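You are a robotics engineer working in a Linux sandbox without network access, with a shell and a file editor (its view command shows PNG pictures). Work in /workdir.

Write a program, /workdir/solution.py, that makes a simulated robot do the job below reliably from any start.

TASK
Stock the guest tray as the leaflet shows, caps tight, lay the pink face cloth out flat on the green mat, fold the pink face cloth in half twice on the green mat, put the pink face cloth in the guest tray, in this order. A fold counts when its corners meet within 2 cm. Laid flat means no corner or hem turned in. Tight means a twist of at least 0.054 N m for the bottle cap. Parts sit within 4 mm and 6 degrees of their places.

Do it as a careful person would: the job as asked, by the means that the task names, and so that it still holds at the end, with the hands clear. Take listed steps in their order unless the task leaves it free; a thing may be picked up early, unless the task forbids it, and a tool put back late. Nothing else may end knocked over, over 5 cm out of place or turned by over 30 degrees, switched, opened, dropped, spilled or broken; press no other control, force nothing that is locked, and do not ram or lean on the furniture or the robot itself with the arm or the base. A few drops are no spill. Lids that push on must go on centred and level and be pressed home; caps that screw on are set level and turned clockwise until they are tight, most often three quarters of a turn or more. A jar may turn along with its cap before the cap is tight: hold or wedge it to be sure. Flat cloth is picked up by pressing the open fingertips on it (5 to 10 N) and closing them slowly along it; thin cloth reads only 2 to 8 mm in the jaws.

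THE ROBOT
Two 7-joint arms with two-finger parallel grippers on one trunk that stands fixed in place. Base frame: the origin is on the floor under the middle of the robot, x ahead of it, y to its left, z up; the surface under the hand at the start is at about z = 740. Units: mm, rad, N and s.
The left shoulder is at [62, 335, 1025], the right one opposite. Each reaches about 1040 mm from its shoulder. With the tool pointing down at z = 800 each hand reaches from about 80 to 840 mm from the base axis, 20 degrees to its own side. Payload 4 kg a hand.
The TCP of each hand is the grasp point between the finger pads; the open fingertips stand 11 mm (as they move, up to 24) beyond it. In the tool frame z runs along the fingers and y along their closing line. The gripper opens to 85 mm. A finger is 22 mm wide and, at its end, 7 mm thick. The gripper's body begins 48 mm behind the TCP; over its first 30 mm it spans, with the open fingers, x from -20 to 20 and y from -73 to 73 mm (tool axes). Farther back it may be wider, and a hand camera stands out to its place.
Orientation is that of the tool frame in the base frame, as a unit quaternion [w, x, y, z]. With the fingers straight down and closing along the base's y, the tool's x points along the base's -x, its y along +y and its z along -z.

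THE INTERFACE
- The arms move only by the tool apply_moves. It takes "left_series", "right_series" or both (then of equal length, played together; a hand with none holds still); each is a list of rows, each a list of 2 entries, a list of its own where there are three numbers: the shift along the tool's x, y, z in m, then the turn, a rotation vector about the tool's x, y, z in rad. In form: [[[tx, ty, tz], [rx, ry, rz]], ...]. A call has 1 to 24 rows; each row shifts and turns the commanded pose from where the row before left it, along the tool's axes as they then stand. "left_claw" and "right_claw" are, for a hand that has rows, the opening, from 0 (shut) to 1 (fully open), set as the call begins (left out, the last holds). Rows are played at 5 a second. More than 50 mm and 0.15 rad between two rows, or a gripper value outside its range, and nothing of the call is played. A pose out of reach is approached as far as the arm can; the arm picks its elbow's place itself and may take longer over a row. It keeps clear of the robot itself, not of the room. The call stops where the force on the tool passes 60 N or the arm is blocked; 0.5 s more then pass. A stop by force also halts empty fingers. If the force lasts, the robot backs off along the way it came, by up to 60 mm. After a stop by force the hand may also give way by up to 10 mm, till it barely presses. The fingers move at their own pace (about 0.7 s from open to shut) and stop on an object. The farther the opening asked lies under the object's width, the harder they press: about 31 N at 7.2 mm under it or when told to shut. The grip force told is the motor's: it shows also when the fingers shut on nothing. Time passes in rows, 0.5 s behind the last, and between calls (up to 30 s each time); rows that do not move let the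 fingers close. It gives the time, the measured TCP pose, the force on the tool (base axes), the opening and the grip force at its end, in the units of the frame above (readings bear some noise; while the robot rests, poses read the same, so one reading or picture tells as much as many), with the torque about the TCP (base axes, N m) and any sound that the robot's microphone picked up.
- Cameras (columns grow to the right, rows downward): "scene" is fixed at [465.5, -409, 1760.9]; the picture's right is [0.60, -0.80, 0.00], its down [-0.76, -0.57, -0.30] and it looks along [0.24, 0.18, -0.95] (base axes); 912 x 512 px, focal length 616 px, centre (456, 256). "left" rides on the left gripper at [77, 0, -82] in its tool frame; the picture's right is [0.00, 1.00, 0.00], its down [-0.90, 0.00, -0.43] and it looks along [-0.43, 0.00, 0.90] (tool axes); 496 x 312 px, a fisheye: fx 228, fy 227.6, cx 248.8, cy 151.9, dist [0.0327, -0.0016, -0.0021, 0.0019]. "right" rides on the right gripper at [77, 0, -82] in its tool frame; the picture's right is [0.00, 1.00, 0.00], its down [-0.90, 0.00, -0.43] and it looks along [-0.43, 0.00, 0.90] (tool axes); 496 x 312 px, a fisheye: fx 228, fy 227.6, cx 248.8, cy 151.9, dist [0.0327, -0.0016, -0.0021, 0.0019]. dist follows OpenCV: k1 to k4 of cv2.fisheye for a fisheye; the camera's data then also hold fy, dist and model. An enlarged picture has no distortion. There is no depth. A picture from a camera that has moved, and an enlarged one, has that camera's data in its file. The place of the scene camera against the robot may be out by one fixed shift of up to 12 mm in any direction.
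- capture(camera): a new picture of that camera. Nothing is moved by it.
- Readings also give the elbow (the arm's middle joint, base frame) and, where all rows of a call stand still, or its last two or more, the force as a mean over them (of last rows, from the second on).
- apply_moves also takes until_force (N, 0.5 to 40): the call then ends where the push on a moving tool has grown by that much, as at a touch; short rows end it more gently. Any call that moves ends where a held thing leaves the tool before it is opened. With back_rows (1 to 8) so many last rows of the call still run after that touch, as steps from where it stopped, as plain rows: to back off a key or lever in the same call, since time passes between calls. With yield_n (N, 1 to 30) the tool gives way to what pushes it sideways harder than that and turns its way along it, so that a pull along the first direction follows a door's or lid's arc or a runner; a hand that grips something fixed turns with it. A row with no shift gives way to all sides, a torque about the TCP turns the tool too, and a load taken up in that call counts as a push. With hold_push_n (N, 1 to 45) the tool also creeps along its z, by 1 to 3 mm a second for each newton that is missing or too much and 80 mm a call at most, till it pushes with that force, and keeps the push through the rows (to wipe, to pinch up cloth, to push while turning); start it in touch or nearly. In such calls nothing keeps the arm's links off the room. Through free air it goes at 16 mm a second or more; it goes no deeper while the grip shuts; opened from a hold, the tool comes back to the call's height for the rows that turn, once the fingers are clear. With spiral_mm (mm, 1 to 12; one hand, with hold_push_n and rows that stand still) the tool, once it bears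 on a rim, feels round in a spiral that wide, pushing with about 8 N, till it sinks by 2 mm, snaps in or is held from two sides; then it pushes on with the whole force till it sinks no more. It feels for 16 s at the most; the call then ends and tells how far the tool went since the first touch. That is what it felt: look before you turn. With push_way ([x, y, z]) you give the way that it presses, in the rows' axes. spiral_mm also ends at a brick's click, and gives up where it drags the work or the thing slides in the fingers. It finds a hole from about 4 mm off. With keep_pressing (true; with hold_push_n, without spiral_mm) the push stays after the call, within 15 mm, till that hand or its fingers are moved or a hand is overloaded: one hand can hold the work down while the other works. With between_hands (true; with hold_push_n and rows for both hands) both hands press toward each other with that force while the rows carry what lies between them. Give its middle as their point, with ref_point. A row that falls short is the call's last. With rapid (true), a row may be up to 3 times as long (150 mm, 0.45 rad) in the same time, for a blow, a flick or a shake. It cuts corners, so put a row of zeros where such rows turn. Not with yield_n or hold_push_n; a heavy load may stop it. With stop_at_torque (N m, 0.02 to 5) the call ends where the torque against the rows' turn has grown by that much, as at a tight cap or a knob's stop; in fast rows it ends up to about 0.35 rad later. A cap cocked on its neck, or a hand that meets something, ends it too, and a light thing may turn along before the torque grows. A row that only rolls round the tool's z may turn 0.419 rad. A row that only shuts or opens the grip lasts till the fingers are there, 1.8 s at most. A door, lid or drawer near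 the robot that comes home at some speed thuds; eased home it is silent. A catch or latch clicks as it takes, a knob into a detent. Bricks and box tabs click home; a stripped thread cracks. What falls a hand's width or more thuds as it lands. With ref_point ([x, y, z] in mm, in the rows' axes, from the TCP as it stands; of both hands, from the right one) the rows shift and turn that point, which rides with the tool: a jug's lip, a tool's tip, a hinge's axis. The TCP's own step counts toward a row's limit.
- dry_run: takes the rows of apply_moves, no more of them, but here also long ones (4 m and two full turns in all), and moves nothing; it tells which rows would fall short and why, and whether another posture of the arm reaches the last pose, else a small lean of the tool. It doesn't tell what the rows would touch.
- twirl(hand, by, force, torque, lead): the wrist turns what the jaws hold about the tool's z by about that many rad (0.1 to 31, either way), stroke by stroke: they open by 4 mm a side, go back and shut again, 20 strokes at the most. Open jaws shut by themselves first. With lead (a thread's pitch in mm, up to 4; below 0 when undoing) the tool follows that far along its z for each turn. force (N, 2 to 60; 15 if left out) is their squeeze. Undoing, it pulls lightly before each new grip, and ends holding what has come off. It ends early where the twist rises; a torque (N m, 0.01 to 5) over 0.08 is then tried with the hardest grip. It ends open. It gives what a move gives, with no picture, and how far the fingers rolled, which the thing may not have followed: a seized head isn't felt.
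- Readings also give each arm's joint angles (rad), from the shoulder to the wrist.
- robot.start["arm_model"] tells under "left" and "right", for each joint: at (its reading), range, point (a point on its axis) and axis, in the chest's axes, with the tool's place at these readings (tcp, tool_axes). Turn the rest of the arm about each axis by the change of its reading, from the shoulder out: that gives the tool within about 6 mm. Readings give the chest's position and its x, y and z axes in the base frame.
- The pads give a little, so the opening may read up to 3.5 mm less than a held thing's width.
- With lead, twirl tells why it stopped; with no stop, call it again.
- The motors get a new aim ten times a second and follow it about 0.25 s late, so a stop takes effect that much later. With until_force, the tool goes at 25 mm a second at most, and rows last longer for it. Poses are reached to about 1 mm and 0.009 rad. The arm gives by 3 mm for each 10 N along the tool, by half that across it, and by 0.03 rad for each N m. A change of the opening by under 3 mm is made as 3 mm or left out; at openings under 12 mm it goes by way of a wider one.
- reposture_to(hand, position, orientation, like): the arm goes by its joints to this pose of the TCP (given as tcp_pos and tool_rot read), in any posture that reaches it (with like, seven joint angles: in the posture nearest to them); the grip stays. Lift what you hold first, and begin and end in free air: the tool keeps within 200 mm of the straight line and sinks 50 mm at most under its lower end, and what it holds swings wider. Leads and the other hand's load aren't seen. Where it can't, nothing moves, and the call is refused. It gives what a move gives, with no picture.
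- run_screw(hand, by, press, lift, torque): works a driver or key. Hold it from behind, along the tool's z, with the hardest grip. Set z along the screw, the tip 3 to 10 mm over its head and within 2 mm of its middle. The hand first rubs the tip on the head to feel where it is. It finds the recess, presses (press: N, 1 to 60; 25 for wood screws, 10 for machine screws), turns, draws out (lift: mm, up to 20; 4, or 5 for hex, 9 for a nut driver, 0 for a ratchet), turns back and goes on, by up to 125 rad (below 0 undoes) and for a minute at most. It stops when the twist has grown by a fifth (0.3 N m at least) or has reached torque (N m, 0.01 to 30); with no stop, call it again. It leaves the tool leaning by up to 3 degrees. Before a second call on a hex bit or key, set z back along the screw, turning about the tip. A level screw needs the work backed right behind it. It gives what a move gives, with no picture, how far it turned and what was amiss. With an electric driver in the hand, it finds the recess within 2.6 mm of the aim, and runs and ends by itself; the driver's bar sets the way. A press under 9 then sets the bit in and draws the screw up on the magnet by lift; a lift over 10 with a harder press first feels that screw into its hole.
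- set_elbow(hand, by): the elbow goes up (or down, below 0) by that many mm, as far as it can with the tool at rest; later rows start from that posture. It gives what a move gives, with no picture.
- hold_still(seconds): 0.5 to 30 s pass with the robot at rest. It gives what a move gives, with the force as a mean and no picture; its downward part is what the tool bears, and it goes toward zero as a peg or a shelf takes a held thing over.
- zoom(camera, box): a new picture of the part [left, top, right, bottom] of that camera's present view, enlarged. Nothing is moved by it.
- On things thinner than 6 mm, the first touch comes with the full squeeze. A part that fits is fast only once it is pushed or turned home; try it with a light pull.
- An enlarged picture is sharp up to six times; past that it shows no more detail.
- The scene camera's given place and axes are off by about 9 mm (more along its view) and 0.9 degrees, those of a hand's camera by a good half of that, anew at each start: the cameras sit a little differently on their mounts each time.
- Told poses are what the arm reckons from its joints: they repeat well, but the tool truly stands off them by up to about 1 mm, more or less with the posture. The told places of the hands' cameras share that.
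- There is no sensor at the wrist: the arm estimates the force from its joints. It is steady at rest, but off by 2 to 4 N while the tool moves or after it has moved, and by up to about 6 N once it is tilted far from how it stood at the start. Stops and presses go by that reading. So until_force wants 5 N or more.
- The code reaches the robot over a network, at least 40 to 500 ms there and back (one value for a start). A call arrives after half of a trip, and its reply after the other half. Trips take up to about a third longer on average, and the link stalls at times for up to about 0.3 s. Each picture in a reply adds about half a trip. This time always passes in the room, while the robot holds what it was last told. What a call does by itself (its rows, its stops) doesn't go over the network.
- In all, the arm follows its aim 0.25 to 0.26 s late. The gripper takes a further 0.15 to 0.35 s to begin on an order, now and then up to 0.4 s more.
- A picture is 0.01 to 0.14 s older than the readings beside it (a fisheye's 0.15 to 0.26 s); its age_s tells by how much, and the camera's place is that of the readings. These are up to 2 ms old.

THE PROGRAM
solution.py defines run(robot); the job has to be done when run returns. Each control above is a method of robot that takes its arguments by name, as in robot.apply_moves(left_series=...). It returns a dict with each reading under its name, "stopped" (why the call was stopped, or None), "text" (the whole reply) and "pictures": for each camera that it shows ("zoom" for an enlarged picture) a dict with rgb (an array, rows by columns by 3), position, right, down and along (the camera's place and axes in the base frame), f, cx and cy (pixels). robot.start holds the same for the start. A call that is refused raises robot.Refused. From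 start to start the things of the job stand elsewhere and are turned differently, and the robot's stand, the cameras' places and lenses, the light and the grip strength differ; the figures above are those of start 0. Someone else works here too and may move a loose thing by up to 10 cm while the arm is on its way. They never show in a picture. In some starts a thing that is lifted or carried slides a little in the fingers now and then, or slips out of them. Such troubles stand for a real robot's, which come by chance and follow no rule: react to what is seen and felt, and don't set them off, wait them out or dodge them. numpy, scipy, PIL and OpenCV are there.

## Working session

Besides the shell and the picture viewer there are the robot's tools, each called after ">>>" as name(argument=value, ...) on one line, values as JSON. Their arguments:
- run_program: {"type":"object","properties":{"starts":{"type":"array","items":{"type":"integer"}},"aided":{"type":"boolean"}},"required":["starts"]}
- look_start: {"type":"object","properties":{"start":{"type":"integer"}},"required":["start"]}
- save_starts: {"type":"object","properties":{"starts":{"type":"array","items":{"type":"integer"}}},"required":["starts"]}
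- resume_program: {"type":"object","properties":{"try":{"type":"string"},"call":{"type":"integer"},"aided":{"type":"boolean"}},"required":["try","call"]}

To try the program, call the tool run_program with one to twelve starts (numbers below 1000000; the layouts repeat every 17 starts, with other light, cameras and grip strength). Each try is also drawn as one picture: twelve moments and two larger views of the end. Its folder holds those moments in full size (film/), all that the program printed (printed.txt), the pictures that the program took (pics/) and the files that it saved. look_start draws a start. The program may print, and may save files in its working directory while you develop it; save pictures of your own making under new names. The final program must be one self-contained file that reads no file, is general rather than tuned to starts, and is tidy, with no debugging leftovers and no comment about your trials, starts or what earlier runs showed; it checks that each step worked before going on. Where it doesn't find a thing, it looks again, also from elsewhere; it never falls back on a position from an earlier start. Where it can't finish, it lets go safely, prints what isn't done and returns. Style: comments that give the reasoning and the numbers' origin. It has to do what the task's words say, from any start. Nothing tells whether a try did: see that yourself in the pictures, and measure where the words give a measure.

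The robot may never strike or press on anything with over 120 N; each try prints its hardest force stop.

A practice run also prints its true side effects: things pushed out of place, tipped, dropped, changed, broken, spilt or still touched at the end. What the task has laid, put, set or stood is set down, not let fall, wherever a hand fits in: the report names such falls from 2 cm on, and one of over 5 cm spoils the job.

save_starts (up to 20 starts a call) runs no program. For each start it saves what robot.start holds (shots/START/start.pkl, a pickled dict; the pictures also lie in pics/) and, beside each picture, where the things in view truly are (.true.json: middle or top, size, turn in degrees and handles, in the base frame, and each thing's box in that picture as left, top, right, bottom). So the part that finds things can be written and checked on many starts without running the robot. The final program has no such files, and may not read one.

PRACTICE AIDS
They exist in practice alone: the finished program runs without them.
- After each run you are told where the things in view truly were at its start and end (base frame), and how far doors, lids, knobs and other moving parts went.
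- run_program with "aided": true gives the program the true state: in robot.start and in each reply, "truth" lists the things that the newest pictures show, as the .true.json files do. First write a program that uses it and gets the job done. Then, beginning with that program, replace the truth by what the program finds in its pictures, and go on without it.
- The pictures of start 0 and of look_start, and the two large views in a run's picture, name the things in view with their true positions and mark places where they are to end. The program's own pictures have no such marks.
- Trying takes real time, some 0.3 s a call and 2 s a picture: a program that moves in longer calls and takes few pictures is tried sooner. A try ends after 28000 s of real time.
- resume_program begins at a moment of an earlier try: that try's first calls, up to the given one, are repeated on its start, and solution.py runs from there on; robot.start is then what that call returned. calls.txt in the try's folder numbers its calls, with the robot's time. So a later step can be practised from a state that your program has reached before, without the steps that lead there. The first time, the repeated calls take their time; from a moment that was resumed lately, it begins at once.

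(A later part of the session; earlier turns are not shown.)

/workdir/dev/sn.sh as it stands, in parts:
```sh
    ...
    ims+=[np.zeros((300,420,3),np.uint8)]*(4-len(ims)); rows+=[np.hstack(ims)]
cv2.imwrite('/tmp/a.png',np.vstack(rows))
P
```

>>> run_program(starts=[1700,1702,1703,1704,1705,1706,1711,1712,1715,1701,1707,1714])

```text
start 1700: the program ran to its end; ended at 948 s after 521 calls; force stops 0; side effects: none; picture: runs/061_start1700/film.png
truly, at the start (base frame, mm): guest tray middle [530.0, -300.0, 750.0], turned 70.0 degrees; little shampoo bottle middle [514.0, -206.0, 780.0], turned 70.0 degrees; little lotion bottle middle [481.0, -299.0, 780.0], turned 70.0 degrees; round soap middle [595.0, -240.0, 757.0], turned 70.0 degrees; bottle cap middle [539.0, -273.0, 753.0], turned 70.0 degrees; bottle cap middle [570.0, -335.0, 753.0], turned 70.0 degrees; pink face cloth middle [792.0, -425.0, 761.0], its own corners [[814.0, -353.0, 744.0], [739.0, -418.0, 743.0], [773.0, -565.0, 743.0], [892.0, -369.0, 744.0]], 33% lying open; green mat top [640.0, -115.0, 740.0], turned -90.0 degrees; guest tray inside top [541.0, -268.0, 745.0], turned 70.0 degrees; yellow t-shirt middle [624.0, 155.0, 763.0], its own corners (two of the hem, then the upper outer ends) [[535.0, 135.0, 742.0], [605.0, 76.0, 755.0], [679.0, 67.0, 751.0], [589.0, 256.0, 741.0]], the middle of its top edge [731.0, 122.0, 754.0], 24% lying open
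truly, at the end (base frame, mm): guest tray middle [533.0, -296.0, 750.0], turned 70.0 degrees; little shampoo bottle middle [446.0, -362.0, 780.0], turned 72.0 degrees; little lotion bottle middle [495.0, -379.0, 780.0], turned 71.0 degrees; round soap middle [551.0, -400.0, 757.0], turned 70.0 degrees; bottle cap middle [495.0, -379.0, 814.0], turned -109.0 degrees; bottle cap middle [446.0, -362.0, 814.0], turned -107.0 degrees; pink face cloth middle [544.0, -260.0, 760.0], its own corners [[620.0, -215.0, 750.0], [626.0, -221.0, 754.0], [625.0, -225.0, 773.0], [620.0, -225.0, 748.0]], 25% lying open; green mat top [640.0, -115.0, 740.0], turned -90.0 degrees; guest tray inside top [544.0, -264.0, 745.0], turned 70.0 degrees; folded blue t-shirt middle [611.0, 394.0, 770.0], turned -89.0 degrees; folded blue t-shirt middle [607.0, 387.0, 750.0], turned -91.0 degrees; yellow t-shirt middle [624.0, 155.0, 763.0], its own corners (two of the hem, then the upper outer ends) [[535.0, 135.0, 742.0], [605.0, 76.0, 755.0], [679.0, 67.0, 751.0], [589.0, 256.0, 741.0]], the middle of its top edge [731.0, 122.0, 754.0], 24% lying open
Done.

start 1702: the program ran to its end; ended at 1653 s after 876 calls; force stops 0; side effects: laundry basket was pushed out of place; picture: runs/061_start1702/film.png
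truly, at the start (base frame, mm): guest tray middle [545.0, -383.0, 750.0], turned 69.0 degrees; little shampoo bottle middle [531.0, -289.0, 780.0], turned 69.0 degrees; little lotion bottle middle [496.0, -382.0, 780.0], turned 69.0 degrees; round soap middle [611.0, -325.0, 757.0], turned 69.0 degrees; bottle cap middle [555.0, -357.0, 753.0], turned 69.0 degrees; bottle cap middle [584.0, -420.0, 753.0], turned 69.0 degrees; pink face cloth middle [850.0, -446.0, 763.0], its own corners [[855.0, -372.0, 745.0], [803.0, -455.0, 743.0], [880.0, -582.0, 743.0], [922.0, -366.0, 744.0]], 32% lying open; green mat top [690.0, -165.0, 740.0], turned -90.0 degrees; guest tray inside top [557.0, -352.0, 745.0], turned 69.0 degrees; yellow t-shirt middle [674.0, 104.0, 763.0], its own corners (two of the hem, then the upper outer ends) [[585.0, 85.0, 742.0], [655.0, 26.0, 755.0], [729.0, 17.0, 751.0], [639.0, 206.0, 741.0]], the middle of its top edge [781.0, 72.0, 754.0], 24% lying open
truly, at the end (base frame, mm): guest tray middle [547.0, -381.0, 750.0], turned 69.0 degrees; little shampoo bottle middle [457.0, -446.0, 780.0], turned 70.0 degrees; little lotion bottle middle [507.0, -464.0, 780.0], turned 70.0 degrees; round soap middle [562.0, -486.0, 757.0], turned 69.0 degrees; bottle cap middle [507.0, -464.0, 814.0], turned -90.0 degrees; bottle cap middle [457.0, -446.0, 814.0], turned -110.0 degrees; pink face cloth middle [559.0, -344.0, 759.0], its own corners [[635.0, -300.0, 751.0], [645.0, -310.0, 753.0], [640.0, -316.0, 769.0], [636.0, -310.0, 748.0]], 25% lying open; green mat top [690.0, -165.0, 740.0], turned -90.0 degrees; guest tray inside top [559.0, -349.0, 745.0], turned 69.0 degrees; folded blue t-shirt middle [661.0, 344.0, 770.0], turned -89.0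 degrees; folded blue t-shirt middle [657.0, 337.0, 750.0], turned -91.0 degrees
Done.

start 1703: the program ran to its end; ended at 1463 s after 713 calls; force stops 0; side effects: none; picture: runs/061_start1703/film.png
truly, at the start (base frame, mm): guest tray middle [508.0, -359.0, 750.0], turned -54.0 degrees; little shampoo bottle middle [593.0, -400.0, 780.0], turned -54.0 degrees; little lotion bottle middle [536.0, -319.0, 780.0], turned -54.0 degrees; round soap middle [520.0, -446.0, 757.0], turned -54.0 degrees; bottle cap middle [524.0, -382.0, 753.0], turned -54.0 degrees; bottle cap middle [455.0, -372.0, 753.0], turned -54.0 degrees; pink face cloth middle [772.0, -415.0, 762.0], its own corners [[813.0, -356.0, 746.0], [722.0, -398.0, 743.0], [730.0, -549.0, 743.0], [871.0, -377.0, 744.0]], 32% lying open; green mat top [640.0, -115.0, 740.0], turned -90.0 degrees; guest tray inside top [527.0, -386.0, 745.0], turned -54.0 degrees; yellow t-shirt middle [624.0, 154.0, 763.0], its own corners (two of the hem, then the upper outer ends) [[535.0, 135.0, 742.0], [605.0, 76.0, 755.0], [679.0, 67.0, 751.0], [589.0, 256.0, 741.0]], the middle of its top edge [731.0, 122.0, 754.0], 24% lying open
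truly, at the end (base frame, mm): guest tray middle [510.0, -356.0, 750.0], turned -54.0 degrees; little shampoo bottle middle [505.0, -245.0, 780.0], turned -52.0 degrees; little lotion bottle middle [463.0, -275.0, 780.0], turned -51.0 degrees; round soap middle [414.0, -311.0, 757.0], turned -55.0 degrees; bottle cap middle [505.0, -245.0, 814.0], turned 120.0 degrees; bottle cap middle [463.0, -275.0, 814.0], turned 142.0 degrees; pink face cloth middle [526.0, -386.0, 760.0], its own corners [[550.0, -307.0, 778.0], [544.0, -296.0, 768.0], [542.0, -297.0, 762.0], [557.0, -305.0, 748.0]], 24% lying open; green mat top [640.0, -115.0, 740.0], turned -90.0 degrees; guest tray inside top [530.0, -383.0, 745.0], turned -54.0 degrees; folded blue t-shirt middle [611.0, 394.0, 770.0], turned -89.0 degrees; folded blue t-shirt middle [607.0, 387.0, 750.0], turned -91.0 degrees; yellow t-shirt middle [624.0, 154.0, 763.0], its own corners (two of the hem, then the upper outer ends) [[535.0, 135.0, 742.0], [605.0, 76.0, 755.0], [679.0, 67.0, 751.0], [589.0, 256.0, 741.0]], the middle of its top edge [731.0, 122.0, 754.0], 24% lying open
Done.

start 1704: the program ran to its end; ended at 853 s after 535 calls; force stops 0; side effects: none; picture: runs/061_start1704/film.png
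truly, at the start (base frame, mm): guest tray middle [453.0, -431.0, 750.0], turned -165.0 degrees; little shampoo bottle middle [384.0, -496.0, 780.0], turned -165.0 degrees; little lotion bottle middle [480.0, -471.0, 780.0], turned -165.0 degrees; round soap middle [367.0, -411.0, 757.0], turned -165.0 degrees; bottle cap middle [426.0, -438.0, 753.0], turned -165.0 degrees; bottle cap middle [460.0, -377.0, 753.0], turned -165.0 degrees; pink face cloth middle [808.0, -403.0, 760.0], its own corners [[818.0, -329.0, 743.0], [752.0, -403.0, 743.0], [808.0, -546.0, 743.0], [891.0, -326.0, 744.0]], 35% lying open; green mat top [640.0, -115.0, 740.0], turned -90.0 degrees; guest tray inside top [421.0, -439.0, 745.0], turned -165.0 degrees; yellow t-shirt middle [624.0, 154.0, 763.0], its own corners (two of the hem, then the upper outer ends) [[535.0, 135.0, 742.0], [605.0, 76.0, 755.0], [679.0, 67.0, 751.0], [589.0, 256.0, 741.0]], the middle of its top edge [731.0, 122.0, 754.0], 24% lying open
truly, at the end (base frame, mm): guest tray middle [456.0, -431.0, 750.0], turned -166.0 degrees; little shampoo bottle middle [559.0, -467.0, 780.0], turned -165.0 degrees; little lotion bottle middle [548.0, -416.0, 780.0], turned -164.0 degrees; round soap middle [533.0, -357.0, 757.0], turned -166.0 degrees; bottle cap middle [559.0, -467.0, 814.0], turned 15.0 degrees; bottle cap middle [548.0, -416.0, 814.0], turned 16.0 degrees; pink face cloth middle [425.0, -432.0, 761.0], its own corners [[502.0, -477.0, 748.0], [504.0, -484.0, 751.0], [493.0, -487.0, 761.0], [490.0, -453.0, 754.0]], 24% lying open; green mat top [640.0, -115.0, 740.0], turned -90.0 degrees; guest tray inside top [424.0, -440.0, 745.0], turned -166.0 degrees; folded blue t-shirt middle [611.0,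 394.0, 770.0], turned -89.0 degrees; folded blue t-shirt middle [607.0, 387.0, 750.0], turned -91.0 degrees; yellow t-shirt middle [624.0, 154.0, 763.0], its own corners (two of the hem, then the upper outer ends) [[535.0, 135.0, 742.0], [605.0, 76.0, 755.0], [679.0, 67.0, 751.0], [589.0, 256.0, 741.0]], the middle of its top edge [731.0, 122.0, 754.0], 24% lying open
Done.

start 1705: the program ran to its end; ended at 862 s after 536 calls; force stops 0; side effects: none; picture: runs/061_start1705/film.png
truly, at the start (base frame, mm): guest tray middle [552.0, -374.0, 750.0], turned -89.0 degrees; little shampoo bottle middle [600.0, -455.0, 780.0], turned -89.0 degrees; little lotion bottle middle [597.0, -356.0, 780.0], turned -89.0 degrees; round soap middle [512.0, -452.0, 757.0], turned -89.0 degrees; bottle cap middle [552.0, -402.0, 753.0], turned -89.0 degrees; bottle cap middle [501.0, -355.0, 753.0], turned -89.0 degrees; pink face cloth middle [756.0, -453.0, 760.0], its own corners [[775.0, -377.0, 747.0], [700.0, -442.0, 743.0], [732.0, -596.0, 743.0], [850.0, -390.0, 744.0]], 35% lying open; green mat top [640.0, -165.0, 740.0], turned -90.0 degrees; guest tray inside top [552.0, -407.0, 745.0], turned -89.0 degrees; yellow t-shirt middle [624.0, 104.0, 763.0], its own corners (two of the hem, then the upper outer ends) [[535.0, 85.0, 742.0], [605.0, 26.0, 755.0], [679.0, 17.0, 751.0], [589.0, 206.0, 741.0]], the middle of its top edge [731.0, 72.0, 754.0], 24% lying open
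truly, at the end (base frame, mm): guest tray middle [554.0, -369.0, 750.0], turned -89.0 degrees; little shampoo bottle middle [612.0, -275.0, 780.0], turned -89.0 degrees; little lotion bottle middle [561.0, -277.0, 780.0], turned -88.0 degrees; round soap middle [501.0, -277.0, 757.0], turned -89.0 degrees; bottle cap middle [612.0, -275.0, 814.0], turned 92.0 degrees; bottle cap middle [561.0, -277.0, 814.0], turned 92.0 degrees; pink face cloth middle [552.0, -401.0, 759.0], its own corners [[618.0, -337.0, 755.0], [617.0, -335.0, 761.0], [614.0, -341.0, 776.0], [629.0, -351.0, 749.0]], 25% lying open; green mat top [640.0, -165.0, 740.0], turned -90.0 degrees; guest tray inside top [554.0, -402.0, 745.0], turned -89.0 degrees; folded blue t-shirt middle [611.0, 344.0, 770.0], turned -89.0 degrees; folded blue t-shirt middle [607.0, 337.0, 750.0], turned -91.0 degrees; yellow t-shirt middle [624.0, 104.0, 763.0], its own corners (two of the hem, then the upper outer ends) [[535.0, 85.0, 742.0], [605.0, 26.0, 755.0], [679.0, 17.0, 751.0], [589.0, 206.0, 741.0]], the middle of its top edge [731.0, 72.0, 754.0], 24% lying open
Done.

start 1706: the program ran to its end; ended at 915 s after 526 calls; force stops 0; side effects: none; picture: runs/061_start1706/film.png
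truly, at the start (base frame, mm): guest tray middle [454.0, -337.0, 750.0], turned 139.0 degrees; little shampoo bottle middle [362.0, -316.0, 780.0], turned 139.0 degrees; little lotion bottle middle [436.0, -382.0, 780.0], turned 139.0 degrees; round soap middle [423.0, -254.0, 757.0], turned 139.0 degrees; bottle cap middle [433.0, -318.0, 753.0], turned 139.0 degrees; bottle cap middle [502.0, -312.0, 753.0], turned 139.0 degrees; pink face cloth middle [787.0, -401.0, 762.0], its own corners [[798.0, -322.0, 744.0], [735.0, -400.0, 743.0], [794.0, -541.0, 743.0], [870.0, -330.0, 744.0]], 32% lying open; green mat top [640.0, -115.0, 740.0], turned -90.0 degrees; guest tray inside top [429.0, -314.0, 745.0], turned 139.0 degrees; yellow t-shirt middle [624.0, 155.0, 763.0], its own corners (two of the hem, then the upper outer ends) [[535.0, 135.0, 742.0], [605.0, 76.0, 755.0], [679.0, 67.0, 751.0], [589.0, 256.0, 741.0]], the middle of its top edge [731.0, 122.0, 754.0], 24% lying open
truly, at the end (base frame, mm): guest tray middle [457.0, -331.0, 750.0], turned 139.0 degrees; little shampoo bottle middle [487.0, -436.0, 780.0], turned 141.0 degrees; little lotion bottle middle [521.0, -397.0, 780.0], turned 141.0 degrees; round soap middle [559.0, -352.0, 757.0], turned 139.0 degrees; bottle cap middle [521.0, -397.0, 814.0], turned -39.0 degrees; bottle cap middle [487.0, -436.0, 814.0], turned -40.0 degrees; pink face cloth middle [429.0, -310.0, 760.0], its own corners [[424.0, -220.0, 753.0], [432.0, -217.0, 757.0], [433.0, -222.0, 774.0], [427.0, -223.0, 748.0]], 25% lying open; green mat top [640.0, -115.0, 740.0], turned -90.0 degrees; guest tray inside top [431.0, -309.0, 745.0], turned 139.0 degrees; folded blue t-shirt middle [611.0, 394.0, 770.0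], turned -89.0 degrees; folded blue t-shirt middle [607.0, 387.0, 750.0], turned -91.0 degrees; yellow t-shirt middle [624.0, 155.0, 763.0], its own corners (two of the hem, then the upper outer ends) [[535.0, 135.0, 742.0], [605.0, 76.0, 755.0], [679.0, 67.0, 751.0], [589.0, 256.0, 741.0]], the middle of its top edge [731.0, 122.0, 754.0], 24% lying open
Done.

start 1711: the program ran to its end; ended at 974 s after 533 calls; force stops 0; side effects: none; picture: runs/061_start1711/film.png
truly, at the start (base frame, mm): guest tray middle [555.0, -536.0, 750.0], turned 124.0 degrees; little shampoo bottle middle [470.0, -494.0, 780.0], turned 124.0 degrees; little lotion bottle middle [526.0, -575.0, 780.0], turned 124.0 degrees; round soap middle [545.0, -449.0, 757.0], turned 124.0 degrees; bottle cap middle [539.0, -513.0, 753.0], turned 124.0 degrees; bottle cap middle [607.0, -524.0, 753.0], turned 124.0 degrees; pink face cloth middle [838.0, -513.0, 762.0], its own corners [[884.0, -456.0, 745.0], [790.0, -488.0, 743.0], [785.0, -643.0, 743.0], [941.0, -484.0, 744.0]], 33% lying open; green mat top [690.0, -215.0, 740.0], turned -90.0 degrees; guest tray inside top [536.0, -509.0, 745.0], turned 124.0 degrees; yellow t-shirt middle [674.0, 54.0, 763.0], its own corners (two of the hem, then the upper outer ends) [[585.0, 35.0, 742.0], [655.0, -24.0, 755.0], [729.0, -33.0, 751.0], [639.0, 156.0, 741.0]], the middle of its top edge [781.0, 22.0, 754.0], 24% lying open
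truly, at the end (base frame, mm): guest tray middle [552.0, -534.0, 750.0], turned 123.0 degrees; little shampoo bottle middle [552.0, -644.0, 780.0], turned 124.0 degrees; little lotion bottle middle [596.0, -616.0, 780.0], turned 124.0 degrees; round soap middle [645.0, -584.0, 757.0], turned 123.0 degrees; bottle cap middle [552.0, -644.0, 814.0], turned -56.0 degrees; bottle cap middle [596.0, -616.0, 814.0], turned -55.0 degrees; pink face cloth middle [525.0, -505.0, 760.0], its own corners [[546.0, -417.0, 753.0], [556.0, -419.0, 757.0], [558.0, -424.0, 773.0], [549.0, -419.0, 748.0]], 25% lying open; green mat top [690.0, -215.0, 740.0], turned -90.0 degrees; guest tray inside top [534.0, -506.0, 745.0], turned 123.0 degrees; folded blue t-shirt middle [661.0, 294.0, 770.0], turned -89.0 degrees; folded blue t-shirt middle [657.0, 287.0, 750.0], turned -91.0 degrees
Done.

start 1712: the program ran to its end; ended at 1023 s after 533 calls; force stops 0; side effects: none; picture: runs/061_start1712/film.png
truly, at the start (base frame, mm): guest tray middle [495.0, -411.0, 750.0], turned 33.0 degrees; little shampoo bottle middle [540.0, -328.0, 780.0], turned 33.0 degrees; little lotion bottle middle [456.0, -381.0, 780.0], turned 33.0 degrees; round soap middle [583.0, -404.0, 757.0], turned 33.0 degrees; bottle cap middle [518.0, -396.0, 753.0], turned 33.0 degrees; bottle cap middle [505.0, -464.0, 753.0], turned 33.0 degrees; pink face cloth middle [752.0, -358.0, 761.0], its own corners [[778.0, -286.0, 745.0], [699.0, -349.0, 743.0], [731.0, -499.0, 743.0], [849.0, -303.0, 744.0]], 34% lying open; green mat top [640.0, -115.0, 740.0], turned -90.0 degrees; guest tray inside top [523.0, -393.0, 745.0], turned 33.0 degrees; yellow t-shirt middle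 [624.0, 155.0, 763.0], its own corners (two of the hem, then the upper outer ends) [[535.0, 135.0, 742.0], [605.0, 76.0, 755.0], [679.0, 67.0, 751.0], [589.0, 256.0, 741.0]], the middle of its top edge [731.0, 122.0, 754.0], 24% lying open
truly, at the end (base frame, mm): guest tray middle [497.0, -409.0, 750.0], turned 33.0 degrees; little shampoo bottle middle [387.0, -408.0, 780.0], turned 36.0 degrees; little lotion bottle middle [416.0, -452.0, 780.0], turned 36.0 degrees; round soap middle [447.0, -503.0, 757.0], turned 32.0 degrees; bottle cap middle [416.0, -452.0, 814.0], turned -145.0 degrees; bottle cap middle [387.0, -408.0, 814.0], turned -144.0 degrees; pink face cloth middle [528.0, -386.0, 759.0], its own corners [[616.0, -398.0, 753.0], [615.0, -405.0, 759.0], [613.0, -408.0, 772.0], [610.0, -401.0, 748.0]], 25% lying open; green mat top [640.0, -115.0, 740.0], turned -90.0 degrees; guest tray inside top [525.0, -391.0, 745.0], turned 33.0 degrees; folded blue t-shirt middle [611.0, 394.0, 770.0], turned -89.0 degrees; folded blue t-shirt middle [607.0, 387.0, 750.0], turned -91.0 degrees; yellow t-shirt middle [624.0, 155.0, 763.0], its own corners (two of the hem, then the upper outer ends) [[535.0, 135.0, 742.0], [605.0, 76.0, 755.0], [679.0, 67.0, 751.0], [589.0, 256.0, 741.0]], the middle of its top edge [731.0, 122.0, 754.0], 24% lying open
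Done.

start 1715: the program ran to its end; ended at 836 s after 537 calls; force stops 0; side effects: none; picture: runs/061_start1715/film.png
truly, at the start (base frame, mm): guest tray middle [482.0, -468.0, 750.0], turned 99.0 degrees; little shampoo bottle middle [424.0, -392.0, 780.0], turned 99.0 degrees; little lotion bottle middle [439.0, -490.0, 780.0], turned 99.0 degrees; round soap middle [511.0, -385.0, 757.0], turned 99.0 degrees; bottle cap middle [478.0, -440.0, 753.0], turned 99.0 degrees; bottle cap middle [535.0, -480.0, 753.0], turned 99.0 degrees; pink face cloth middle [772.0, -533.0, 761.0], its own corners [[790.0, -456.0, 749.0], [716.0, -523.0, 743.0], [752.0, -673.0, 743.0], [860.0, -473.0, 745.0]], 34% lying open; green mat top [640.0, -215.0, 740.0], turned -90.0 degrees; guest tray inside top [477.0, -435.0, 745.0], turned 99.0 degrees; yellow t-shirt middle [624.0, 55.0, 763.0], its own corners (two of the hem, then the upper outer ends) [[535.0, 35.0, 742.0], [605.0, -24.0, 755.0], [679.0, -33.0, 751.0], [589.0, 156.0, 741.0]], the middle of its top edge [731.0, 22.0, 754.0], 24% lying open
truly, at the end (base frame, mm): guest tray middle [486.0, -465.0, 750.0], turned 99.0 degrees; little shampoo bottle middle [442.0, -565.0, 780.0], turned 98.0 degrees; little lotion bottle middle [493.0, -556.0, 780.0], turned 99.0 degrees; round soap middle [552.0, -548.0, 757.0], turned 99.0 degrees; bottle cap middle [442.0, -565.0, 814.0], turned -82.0 degrees; bottle cap middle [493.0, -556.0, 814.0], turned -80.0 degrees; pink face cloth middle [481.0, -430.0, 759.0], its own corners [[535.0, -354.0, 760.0], [540.0, -356.0, 766.0], [537.0, -369.0, 780.0], [546.0, -364.0, 750.0]], 25% lying open; green mat top [640.0, -215.0, 740.0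], turned -90.0 degrees; guest tray inside top [480.0, -432.0, 745.0], turned 99.0 degrees; folded blue t-shirt middle [611.0, 294.0, 770.0], turned -89.0 degrees; folded blue t-shirt middle [607.0, 287.0, 750.0], turned -91.0 degrees; yellow t-shirt middle [624.0, 55.0, 763.0], its own corners (two of the hem, then the upper outer ends) [[535.0, 35.0, 742.0], [605.0, -24.0, 755.0], [679.0, -33.0, 751.0], [589.0, 156.0, 741.0]], the middle of its top edge [731.0, 22.0, 754.0], 24% lying open
Done.

start 1701: the program ran to its end; ended at 970 s after 532 calls; force stops 0; side effects: none; picture: runs/061_start1701/film.png
truly, at the start (base frame, mm): guest tray middle [461.0, -379.0, 750.0], turned -162.0 degrees; little shampoo bottle middle [396.0, -449.0, 780.0], turned -162.0 degrees; little lotion bottle middle [490.0, -418.0, 780.0], turned -162.0 degrees; round soap middle [374.0, -364.0, 757.0], turned -162.0 degrees; bottle cap middle [434.0, -388.0, 753.0], turned -162.0 degrees; bottle cap middle [464.0, -325.0, 753.0], turned -162.0 degrees; pink face cloth middle [770.0, -436.0, 761.0], its own corners [[791.0, -364.0, 743.0], [716.0, -425.0, 743.0], [737.0, -574.0, 743.0], [875.0, -385.0, 744.0]], 35% lying open; green mat top [640.0, -115.0, 740.0], turned -90.0 degrees; guest tray inside top [429.0, -389.0, 745.0], turned -162.0 degrees; yellow t-shirt middle [624.0, 155.0, 763.0], its own corners (two of the hem, then the upper outer ends) [[535.0, 135.0, 742.0], [605.0, 76.0, 755.0], [679.0, 67.0, 751.0], [589.0, 256.0, 741.0]], the middle of its top edge [731.0, 122.0, 754.0], 24% lying open
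truly, at the end (base frame, mm): guest tray middle [464.0, -375.0, 750.0], turned -162.0 degrees; little shampoo bottle middle [570.0, -403.0, 780.0], turned -161.0 degrees; little lotion bottle middle [554.0, -354.0, 780.0], turned -161.0 degrees; round soap middle [536.0, -297.0, 757.0], turned -162.0 degrees; bottle cap middle [570.0, -403.0, 814.0], turned 19.0 degrees; bottle cap middle [554.0, -354.0, 814.0], turned 4.0 degrees; pink face cloth middle [435.0, -380.0, 760.0], its own corners [[517.0, -423.0, 752.0], [514.0, -421.0, 759.0], [514.0, -417.0, 782.0], [502.0, -429.0, 748.0]], 25% lying open; green mat top [640.0, -115.0, 740.0], turned -90.0 degrees; guest tray inside top [432.0, -385.0, 745.0], turned -162.0 degrees; folded blue t-shirt middle [611.0, 394.0, 770.0], turned -89.0 degrees; folded blue t-shirt middle [607.0, 387.0, 750.0], turned -91.0 degrees; yellow t-shirt middle [624.0, 155.0, 763.0], its own corners (two of the hem, then the upper outer ends) [[535.0, 135.0, 742.0], [605.0, 76.0, 755.0], [679.0, 67.0, 751.0], [589.0, 256.0, 741.0]], the middle of its top edge [731.0, 122.0, 754.0], 24% lying open
Done.

start 1707: the program ran to its end; ended at 854 s after 555 calls; force stops 0; side effects: none; picture: runs/061_start1707/film.png
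truly, at the start (base frame, mm): guest tray middle [532.0, -358.0, 750.0], turned 97.0 degrees; little shampoo bottle middle [477.0, -281.0, 780.0], turned 97.0 degrees; little lotion bottle middle [488.0, -379.0, 780.0], turned 97.0 degrees; round soap middle [564.0, -276.0, 757.0], turned 97.0 degrees; bottle cap middle [529.0, -330.0, 753.0], turned 97.0 degrees; bottle cap middle [584.0, -372.0, 753.0], turned 97.0 degrees; pink face cloth middle [756.0, -453.0, 760.0], its own corners [[775.0, -377.0, 747.0], [700.0, -441.0, 743.0], [732.0, -595.0, 743.0], [850.0, -390.0, 744.0]], 35% lying open; green mat top [640.0, -165.0, 740.0], turned -90.0 degrees; guest tray inside top [528.0, -325.0, 745.0], turned 97.0 degrees; yellow t-shirt middle [624.0, 105.0, 763.0], its own corners (two of the hem, then the upper outer ends) [[535.0, 85.0, 742.0], [605.0, 26.0, 755.0], [679.0, 17.0, 751.0], [589.0, 206.0, 741.0]], the middle of its top edge [731.0, 72.0, 754.0], 24% lying open
truly, at the end (base frame, mm): guest tray middle [537.0, -355.0, 750.0], turned 97.0 degrees; little shampoo bottle middle [489.0, -454.0, 780.0], turned 98.0 degrees; little lotion bottle middle [541.0, -447.0, 780.0], turned 98.0 degrees; round soap middle [600.0, -441.0, 757.0], turned 98.0 degrees; bottle cap middle [541.0, -447.0, 814.0], turned -83.0 degrees; bottle cap middle [489.0, -454.0, 814.0], turned -82.0 degrees; pink face cloth middle [526.0, -321.0, 759.0], its own corners [[578.0, -244.0, 748.0], [580.0, -245.0, 754.0], [580.0, -250.0, 769.0], [577.0, -269.0, 748.0]], 25% lying open; green mat top [640.0, -165.0, 740.0], turned -90.0 degrees; guest tray inside top [532.0, -322.0, 745.0], turned 97.0 degrees; folded blue t-shirt middle [611.0, 344.0, 770.0], turned -89.0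 degrees; folded blue t-shirt middle [607.0, 337.0, 750.0], turned -91.0 degrees; yellow t-shirt middle [624.0, 105.0, 763.0], its own corners (two of the hem, then the upper outer ends) [[535.0, 85.0, 742.0], [605.0, 26.0, 755.0], [679.0, 17.0, 751.0], [589.0, 206.0, 741.0]], the middle of its top edge [731.0, 72.0, 754.0], 24% lying open
Done.

start 1714: the program ran to its end; ended at 917 s after 582 calls; force stops 0; side effects: none; picture: runs/061_start1714/film.png
truly, at the start (base frame, mm): guest tray middle [450.0, -359.0, 750.0], turned 151.0 degrees; little shampoo bottle middle [355.0, -359.0, 780.0], turned 151.0 degrees; little lotion bottle middle [441.0, -407.0, 780.0], turned 151.0 degrees; round soap middle [402.0, -285.0, 757.0], turned 151.0 degrees; bottle cap middle [425.0, -345.0, 753.0], turned 151.0 degrees; bottle cap middle [491.0, -325.0, 753.0], turned 151.0 degrees; pink face cloth middle [819.0, -380.0, 762.0], its own corners [[859.0, -324.0, 743.0], [769.0, -363.0, 743.0], [776.0, -517.0, 743.0], [925.0, -342.0, 744.0]], 33% lying open; green mat top [640.0, -115.0, 740.0], turned -90.0 degrees; guest tray inside top [420.0, -343.0, 745.0], turned 151.0 degrees; yellow t-shirt middle [624.0, 154.0, 763.0], its own corners (two of the hem, then the upper outer ends) [[535.0, 135.0, 742.0], [605.0, 76.0, 755.0], [679.0, 67.0, 751.0], [589.0, 256.0, 741.0]], the middle of its top edge [731.0, 122.0, 754.0], 24% lying open; guest tray leaflet middle [931.0, -40.0, 873.0], turned -84.0 degrees
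truly, at the end (base frame, mm): guest tray middle [454.0, -355.0, 750.0], turned 152.0 degrees; little shampoo bottle middle [507.0, -451.0, 780.0], turned 152.0 degrees; little lotion bottle middle [532.0, -405.0, 780.0], turned 152.0 degrees; round soap middle [560.0, -352.0, 757.0], turned 151.0 degrees; bottle cap middle [532.0, -405.0, 814.0], turned -29.0 degrees; bottle cap middle [507.0, -451.0, 814.0], turned -29.0 degrees; pink face cloth middle [429.0, -328.0, 762.0], its own corners [[446.0, -416.0, 748.0], [449.0, -420.0, 756.0], [445.0, -418.0, 763.0], [482.0, -374.0, 748.0]], 25% lying open; green mat top [640.0, -115.0, 740.0], turned -90.0 degrees; guest tray inside top [425.0, -339.0, 745.0], turned 152.0 degrees; folded blue t-shirt middle [611.0, 394.0, 770.0], turned -89.0 degrees; folded blue t-shirt middle [607.0, 387.0, 750.0], turned -91.0 degrees; yellow t-shirt middle [624.0, 154.0, 763.0], its own corners (two of the hem, then the upper outer ends) [[535.0, 135.0, 742.0], [605.0, 76.0, 755.0], [679.0, 67.0, 751.0], [589.0, 256.0, 741.0]], the middle of its top edge [731.0, 122.0, 754.0], 24% lying open
Starting again on the cloth: the tray is no longer to be seen.
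Stopped: the tray is no longer to be seen. Not done: laying the cloth flat, folding the cloth, putting the cloth in the tray.
```

```bash
cd /workdir; ls runs/061_start1714/pics | tail -60 | tr '\n' ' '; tail -75 runs/061_start1714/calls.txt | cut -c1-200
```

```text
559_zoom.json 559_zoom.png 562_zoom.json 562_zoom.png 563_right.json 563_right.png 566_zoom.json 566_zoom.png 570_zoom.json 570_zoom.png 571_right.json 571_right.png 574_zoom.json 574_zoom.png 577_zoom.json 577_zoom.png 578_right.json 578_right.png 581_zoom.json 581_zoom.png 584_zoom.json 584_zoom.png 585_right.json 585_right.png 588_zoom.json 588_zoom.png 591_zoom.json 591_zoom.png 592_right.json 592_right.png 599_zoom.json 599_zoom.png 602_zoom.json 602_zoom.png 603_right.json 603_right.png 606_zoom.json 606_zoom.png 609_zoom.json 609_zoom.png 610_right.json 610_right.png 614_zoom.json 614_zoom.png 617_zoom.json 617_zoom.png 618_right.json 618_right.png 621_zoom.json 621_zoom.png 624_zoom.json 624_zoom.png 625_right.json 625_right.png 628_zoom.json 628_zoom.png 631_zoom.json 631_zoom.png 632_right.json 632_right.png 508 839.3 s apply_moves
509 840.1 s apply_moves
510 840.3 s zoom
511 840.5 s capture
512 842.4 s apply_moves
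513 843.4 s apply_moves
514 843.5 s zoom
515 848.6 s apply_moves
516 849.4 s apply_moves
517 849.6 s zoom
518 849.8 s capture
519 851.7 s apply_moves
520 852.6 s apply_moves
521 852.7 s zoom
522 855.4 s apply_moves
523 856.2 s apply_moves
524 856.4 s zoom
525 856.6 s capture
526 858.6 s apply_moves
527 859.4 s apply_moves
528 859.6 s zoom
529 862.3 s apply_moves
530 863.1 s apply_moves
531 863.3 s zoom
532 863.5 s capture
533 865.4 s apply_moves
534 866.3 s apply_moves
535 866.4 s zoom
536 869.1 s apply_moves
537 870.0 s apply_moves
538 870.1 s zoom
539 870.4 s capture
540 872.3 s apply_moves
541 873.2 s apply_moves
542 874.4 s apply_moves
543 875.3 s apply_moves
544 877.8 s apply_moves
545 878.6 s apply_moves
546 878.8 s zoom
547 881.4 s apply_moves
548 882.2 s apply_moves
549 882.4 s zoom
550 882.6 s capture
551 884.6 s apply_moves
552 885.4 s apply_moves
553 885.6 s zoom
554 890.7 s apply_moves
555 891.5 s apply_moves
556 891.7 s zoom
557 891.9 s capture
558 893.8 s apply_moves
559 894.7 s apply_moves
560 894.8 s zoom
561 897.6 s apply_moves
562 898.4 s apply_moves
563 898.6 s zoom
564 898.8 s capture
565 900.7 s apply_moves
566 901.6 s apply_moves
567 901.8 s zoom
568 904.4 s apply_moves
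569 905.3 s apply_moves
570 905.4 s zoom
571 905.7 s capture
572 907.6 s apply_moves
573 908.5 s apply_moves
574 908.6 s zoom
575 911.2 s apply_moves
576 912.1 s apply_moves
577 912.2 s zoom
578 912.5 s capture
579 914.0 s apply_moves
580 914.8 s apply_moves
581 916.1 s apply_moves
582 916.9 s apply_moves
```

View /workdir/runs/061_start1714/film.png

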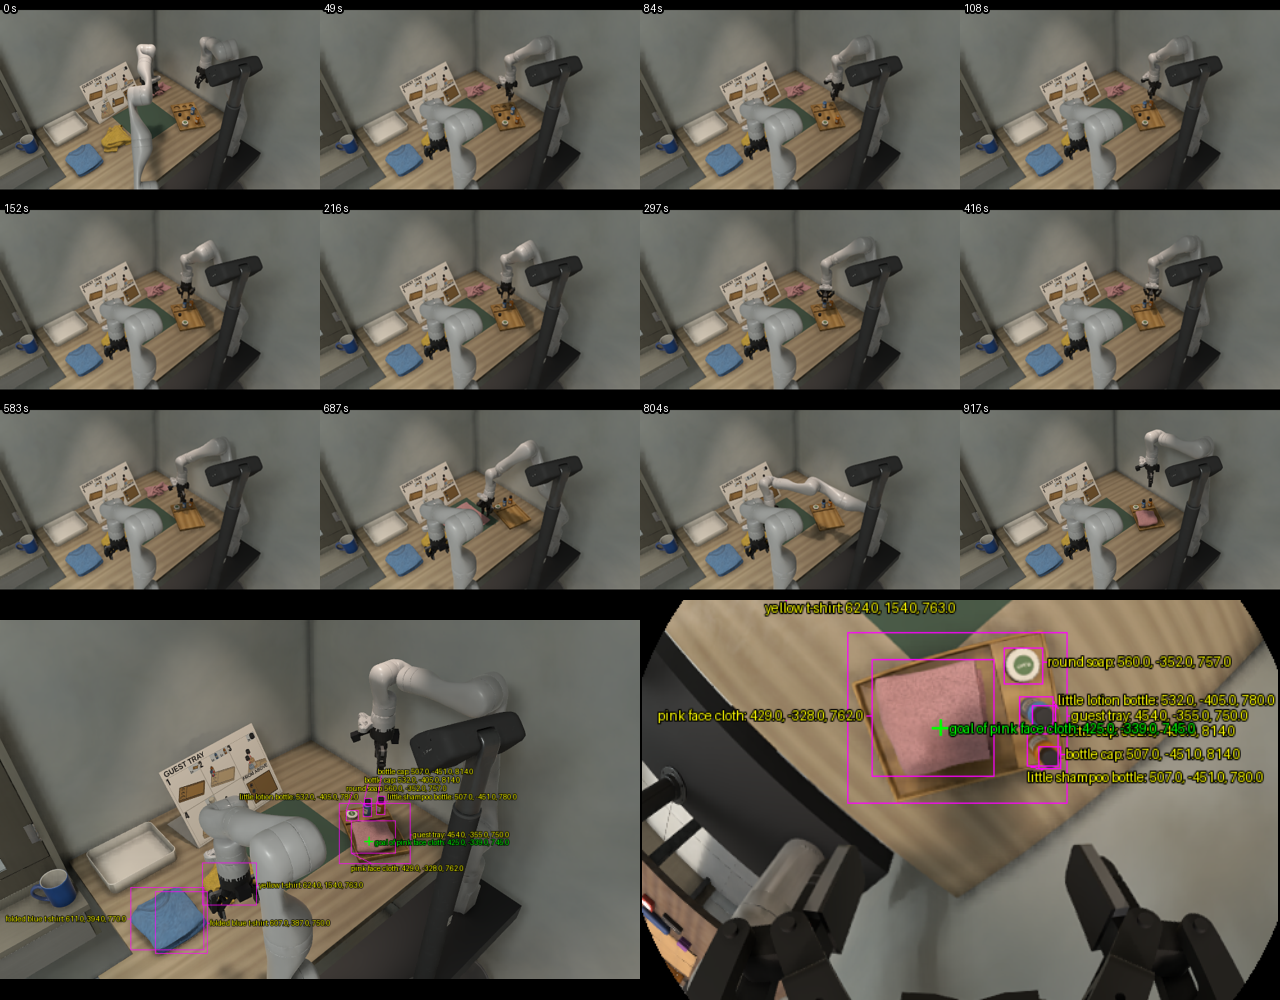

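```bash
cd /workdir; cat > dev/cp.py <<'EOF'
# montage of the cloth pictures (those with much pink) of a run
import sys,glob,cv2,numpy as np,json
run=sys.argv[1]; last=int(sys.argv[2]) if len(sys.argv)>2 else 12; size=int(sys.argv[3]) if len(sys.argv)>3 else 380
ims=[]
for f in sorted(glob.glob(f'runs/{run}/pics/*.png')):
    im=cv2.imread(f); l=np.log(im.astype(float)+4); rosy=l[...,2]-l[...,1]+0.6*(l[...,0]-l[...,1])
    if ((rosy>.18)&(l[...,0]-l[...,1]>-.3)&(im.mean(2)>50)).mean()>0.07:
        k=size/max(im.shape[:2]); im=cv2.resize(im,None,fx=k,fy=k); c=np.zeros((size,size,3),np.uint8); c[:im.shape[0],:im.shape[1]]=im
        cv2.putText(c,f.split('/')[-1][:-4],(3,14),0,.5,(0,255,255),1); ims.append(c)
ims=ims[:last] if last>0 else ims[last:]
n=min(len(ims),1900//size)
while len(ims)%n: ims.append(np.zeros_like(ims[0]))
cv2.imwrite(sys.argv[4] if len(sys.argv)>4 else '/tmp/a.png',np.vstack([np.hstack(ims[i:i+n]) for i in range(0,len(ims),n)]))
EOF
python3 dev/cp.py 061_start1714 12 460 /tmp/a.png; python3 dev/cp.py 061_start1704 12 460 /tmp/b.png; python3 dev/cp.py 061_start1707 12 460 /tmp/c.png
```

```text
(no output)
```

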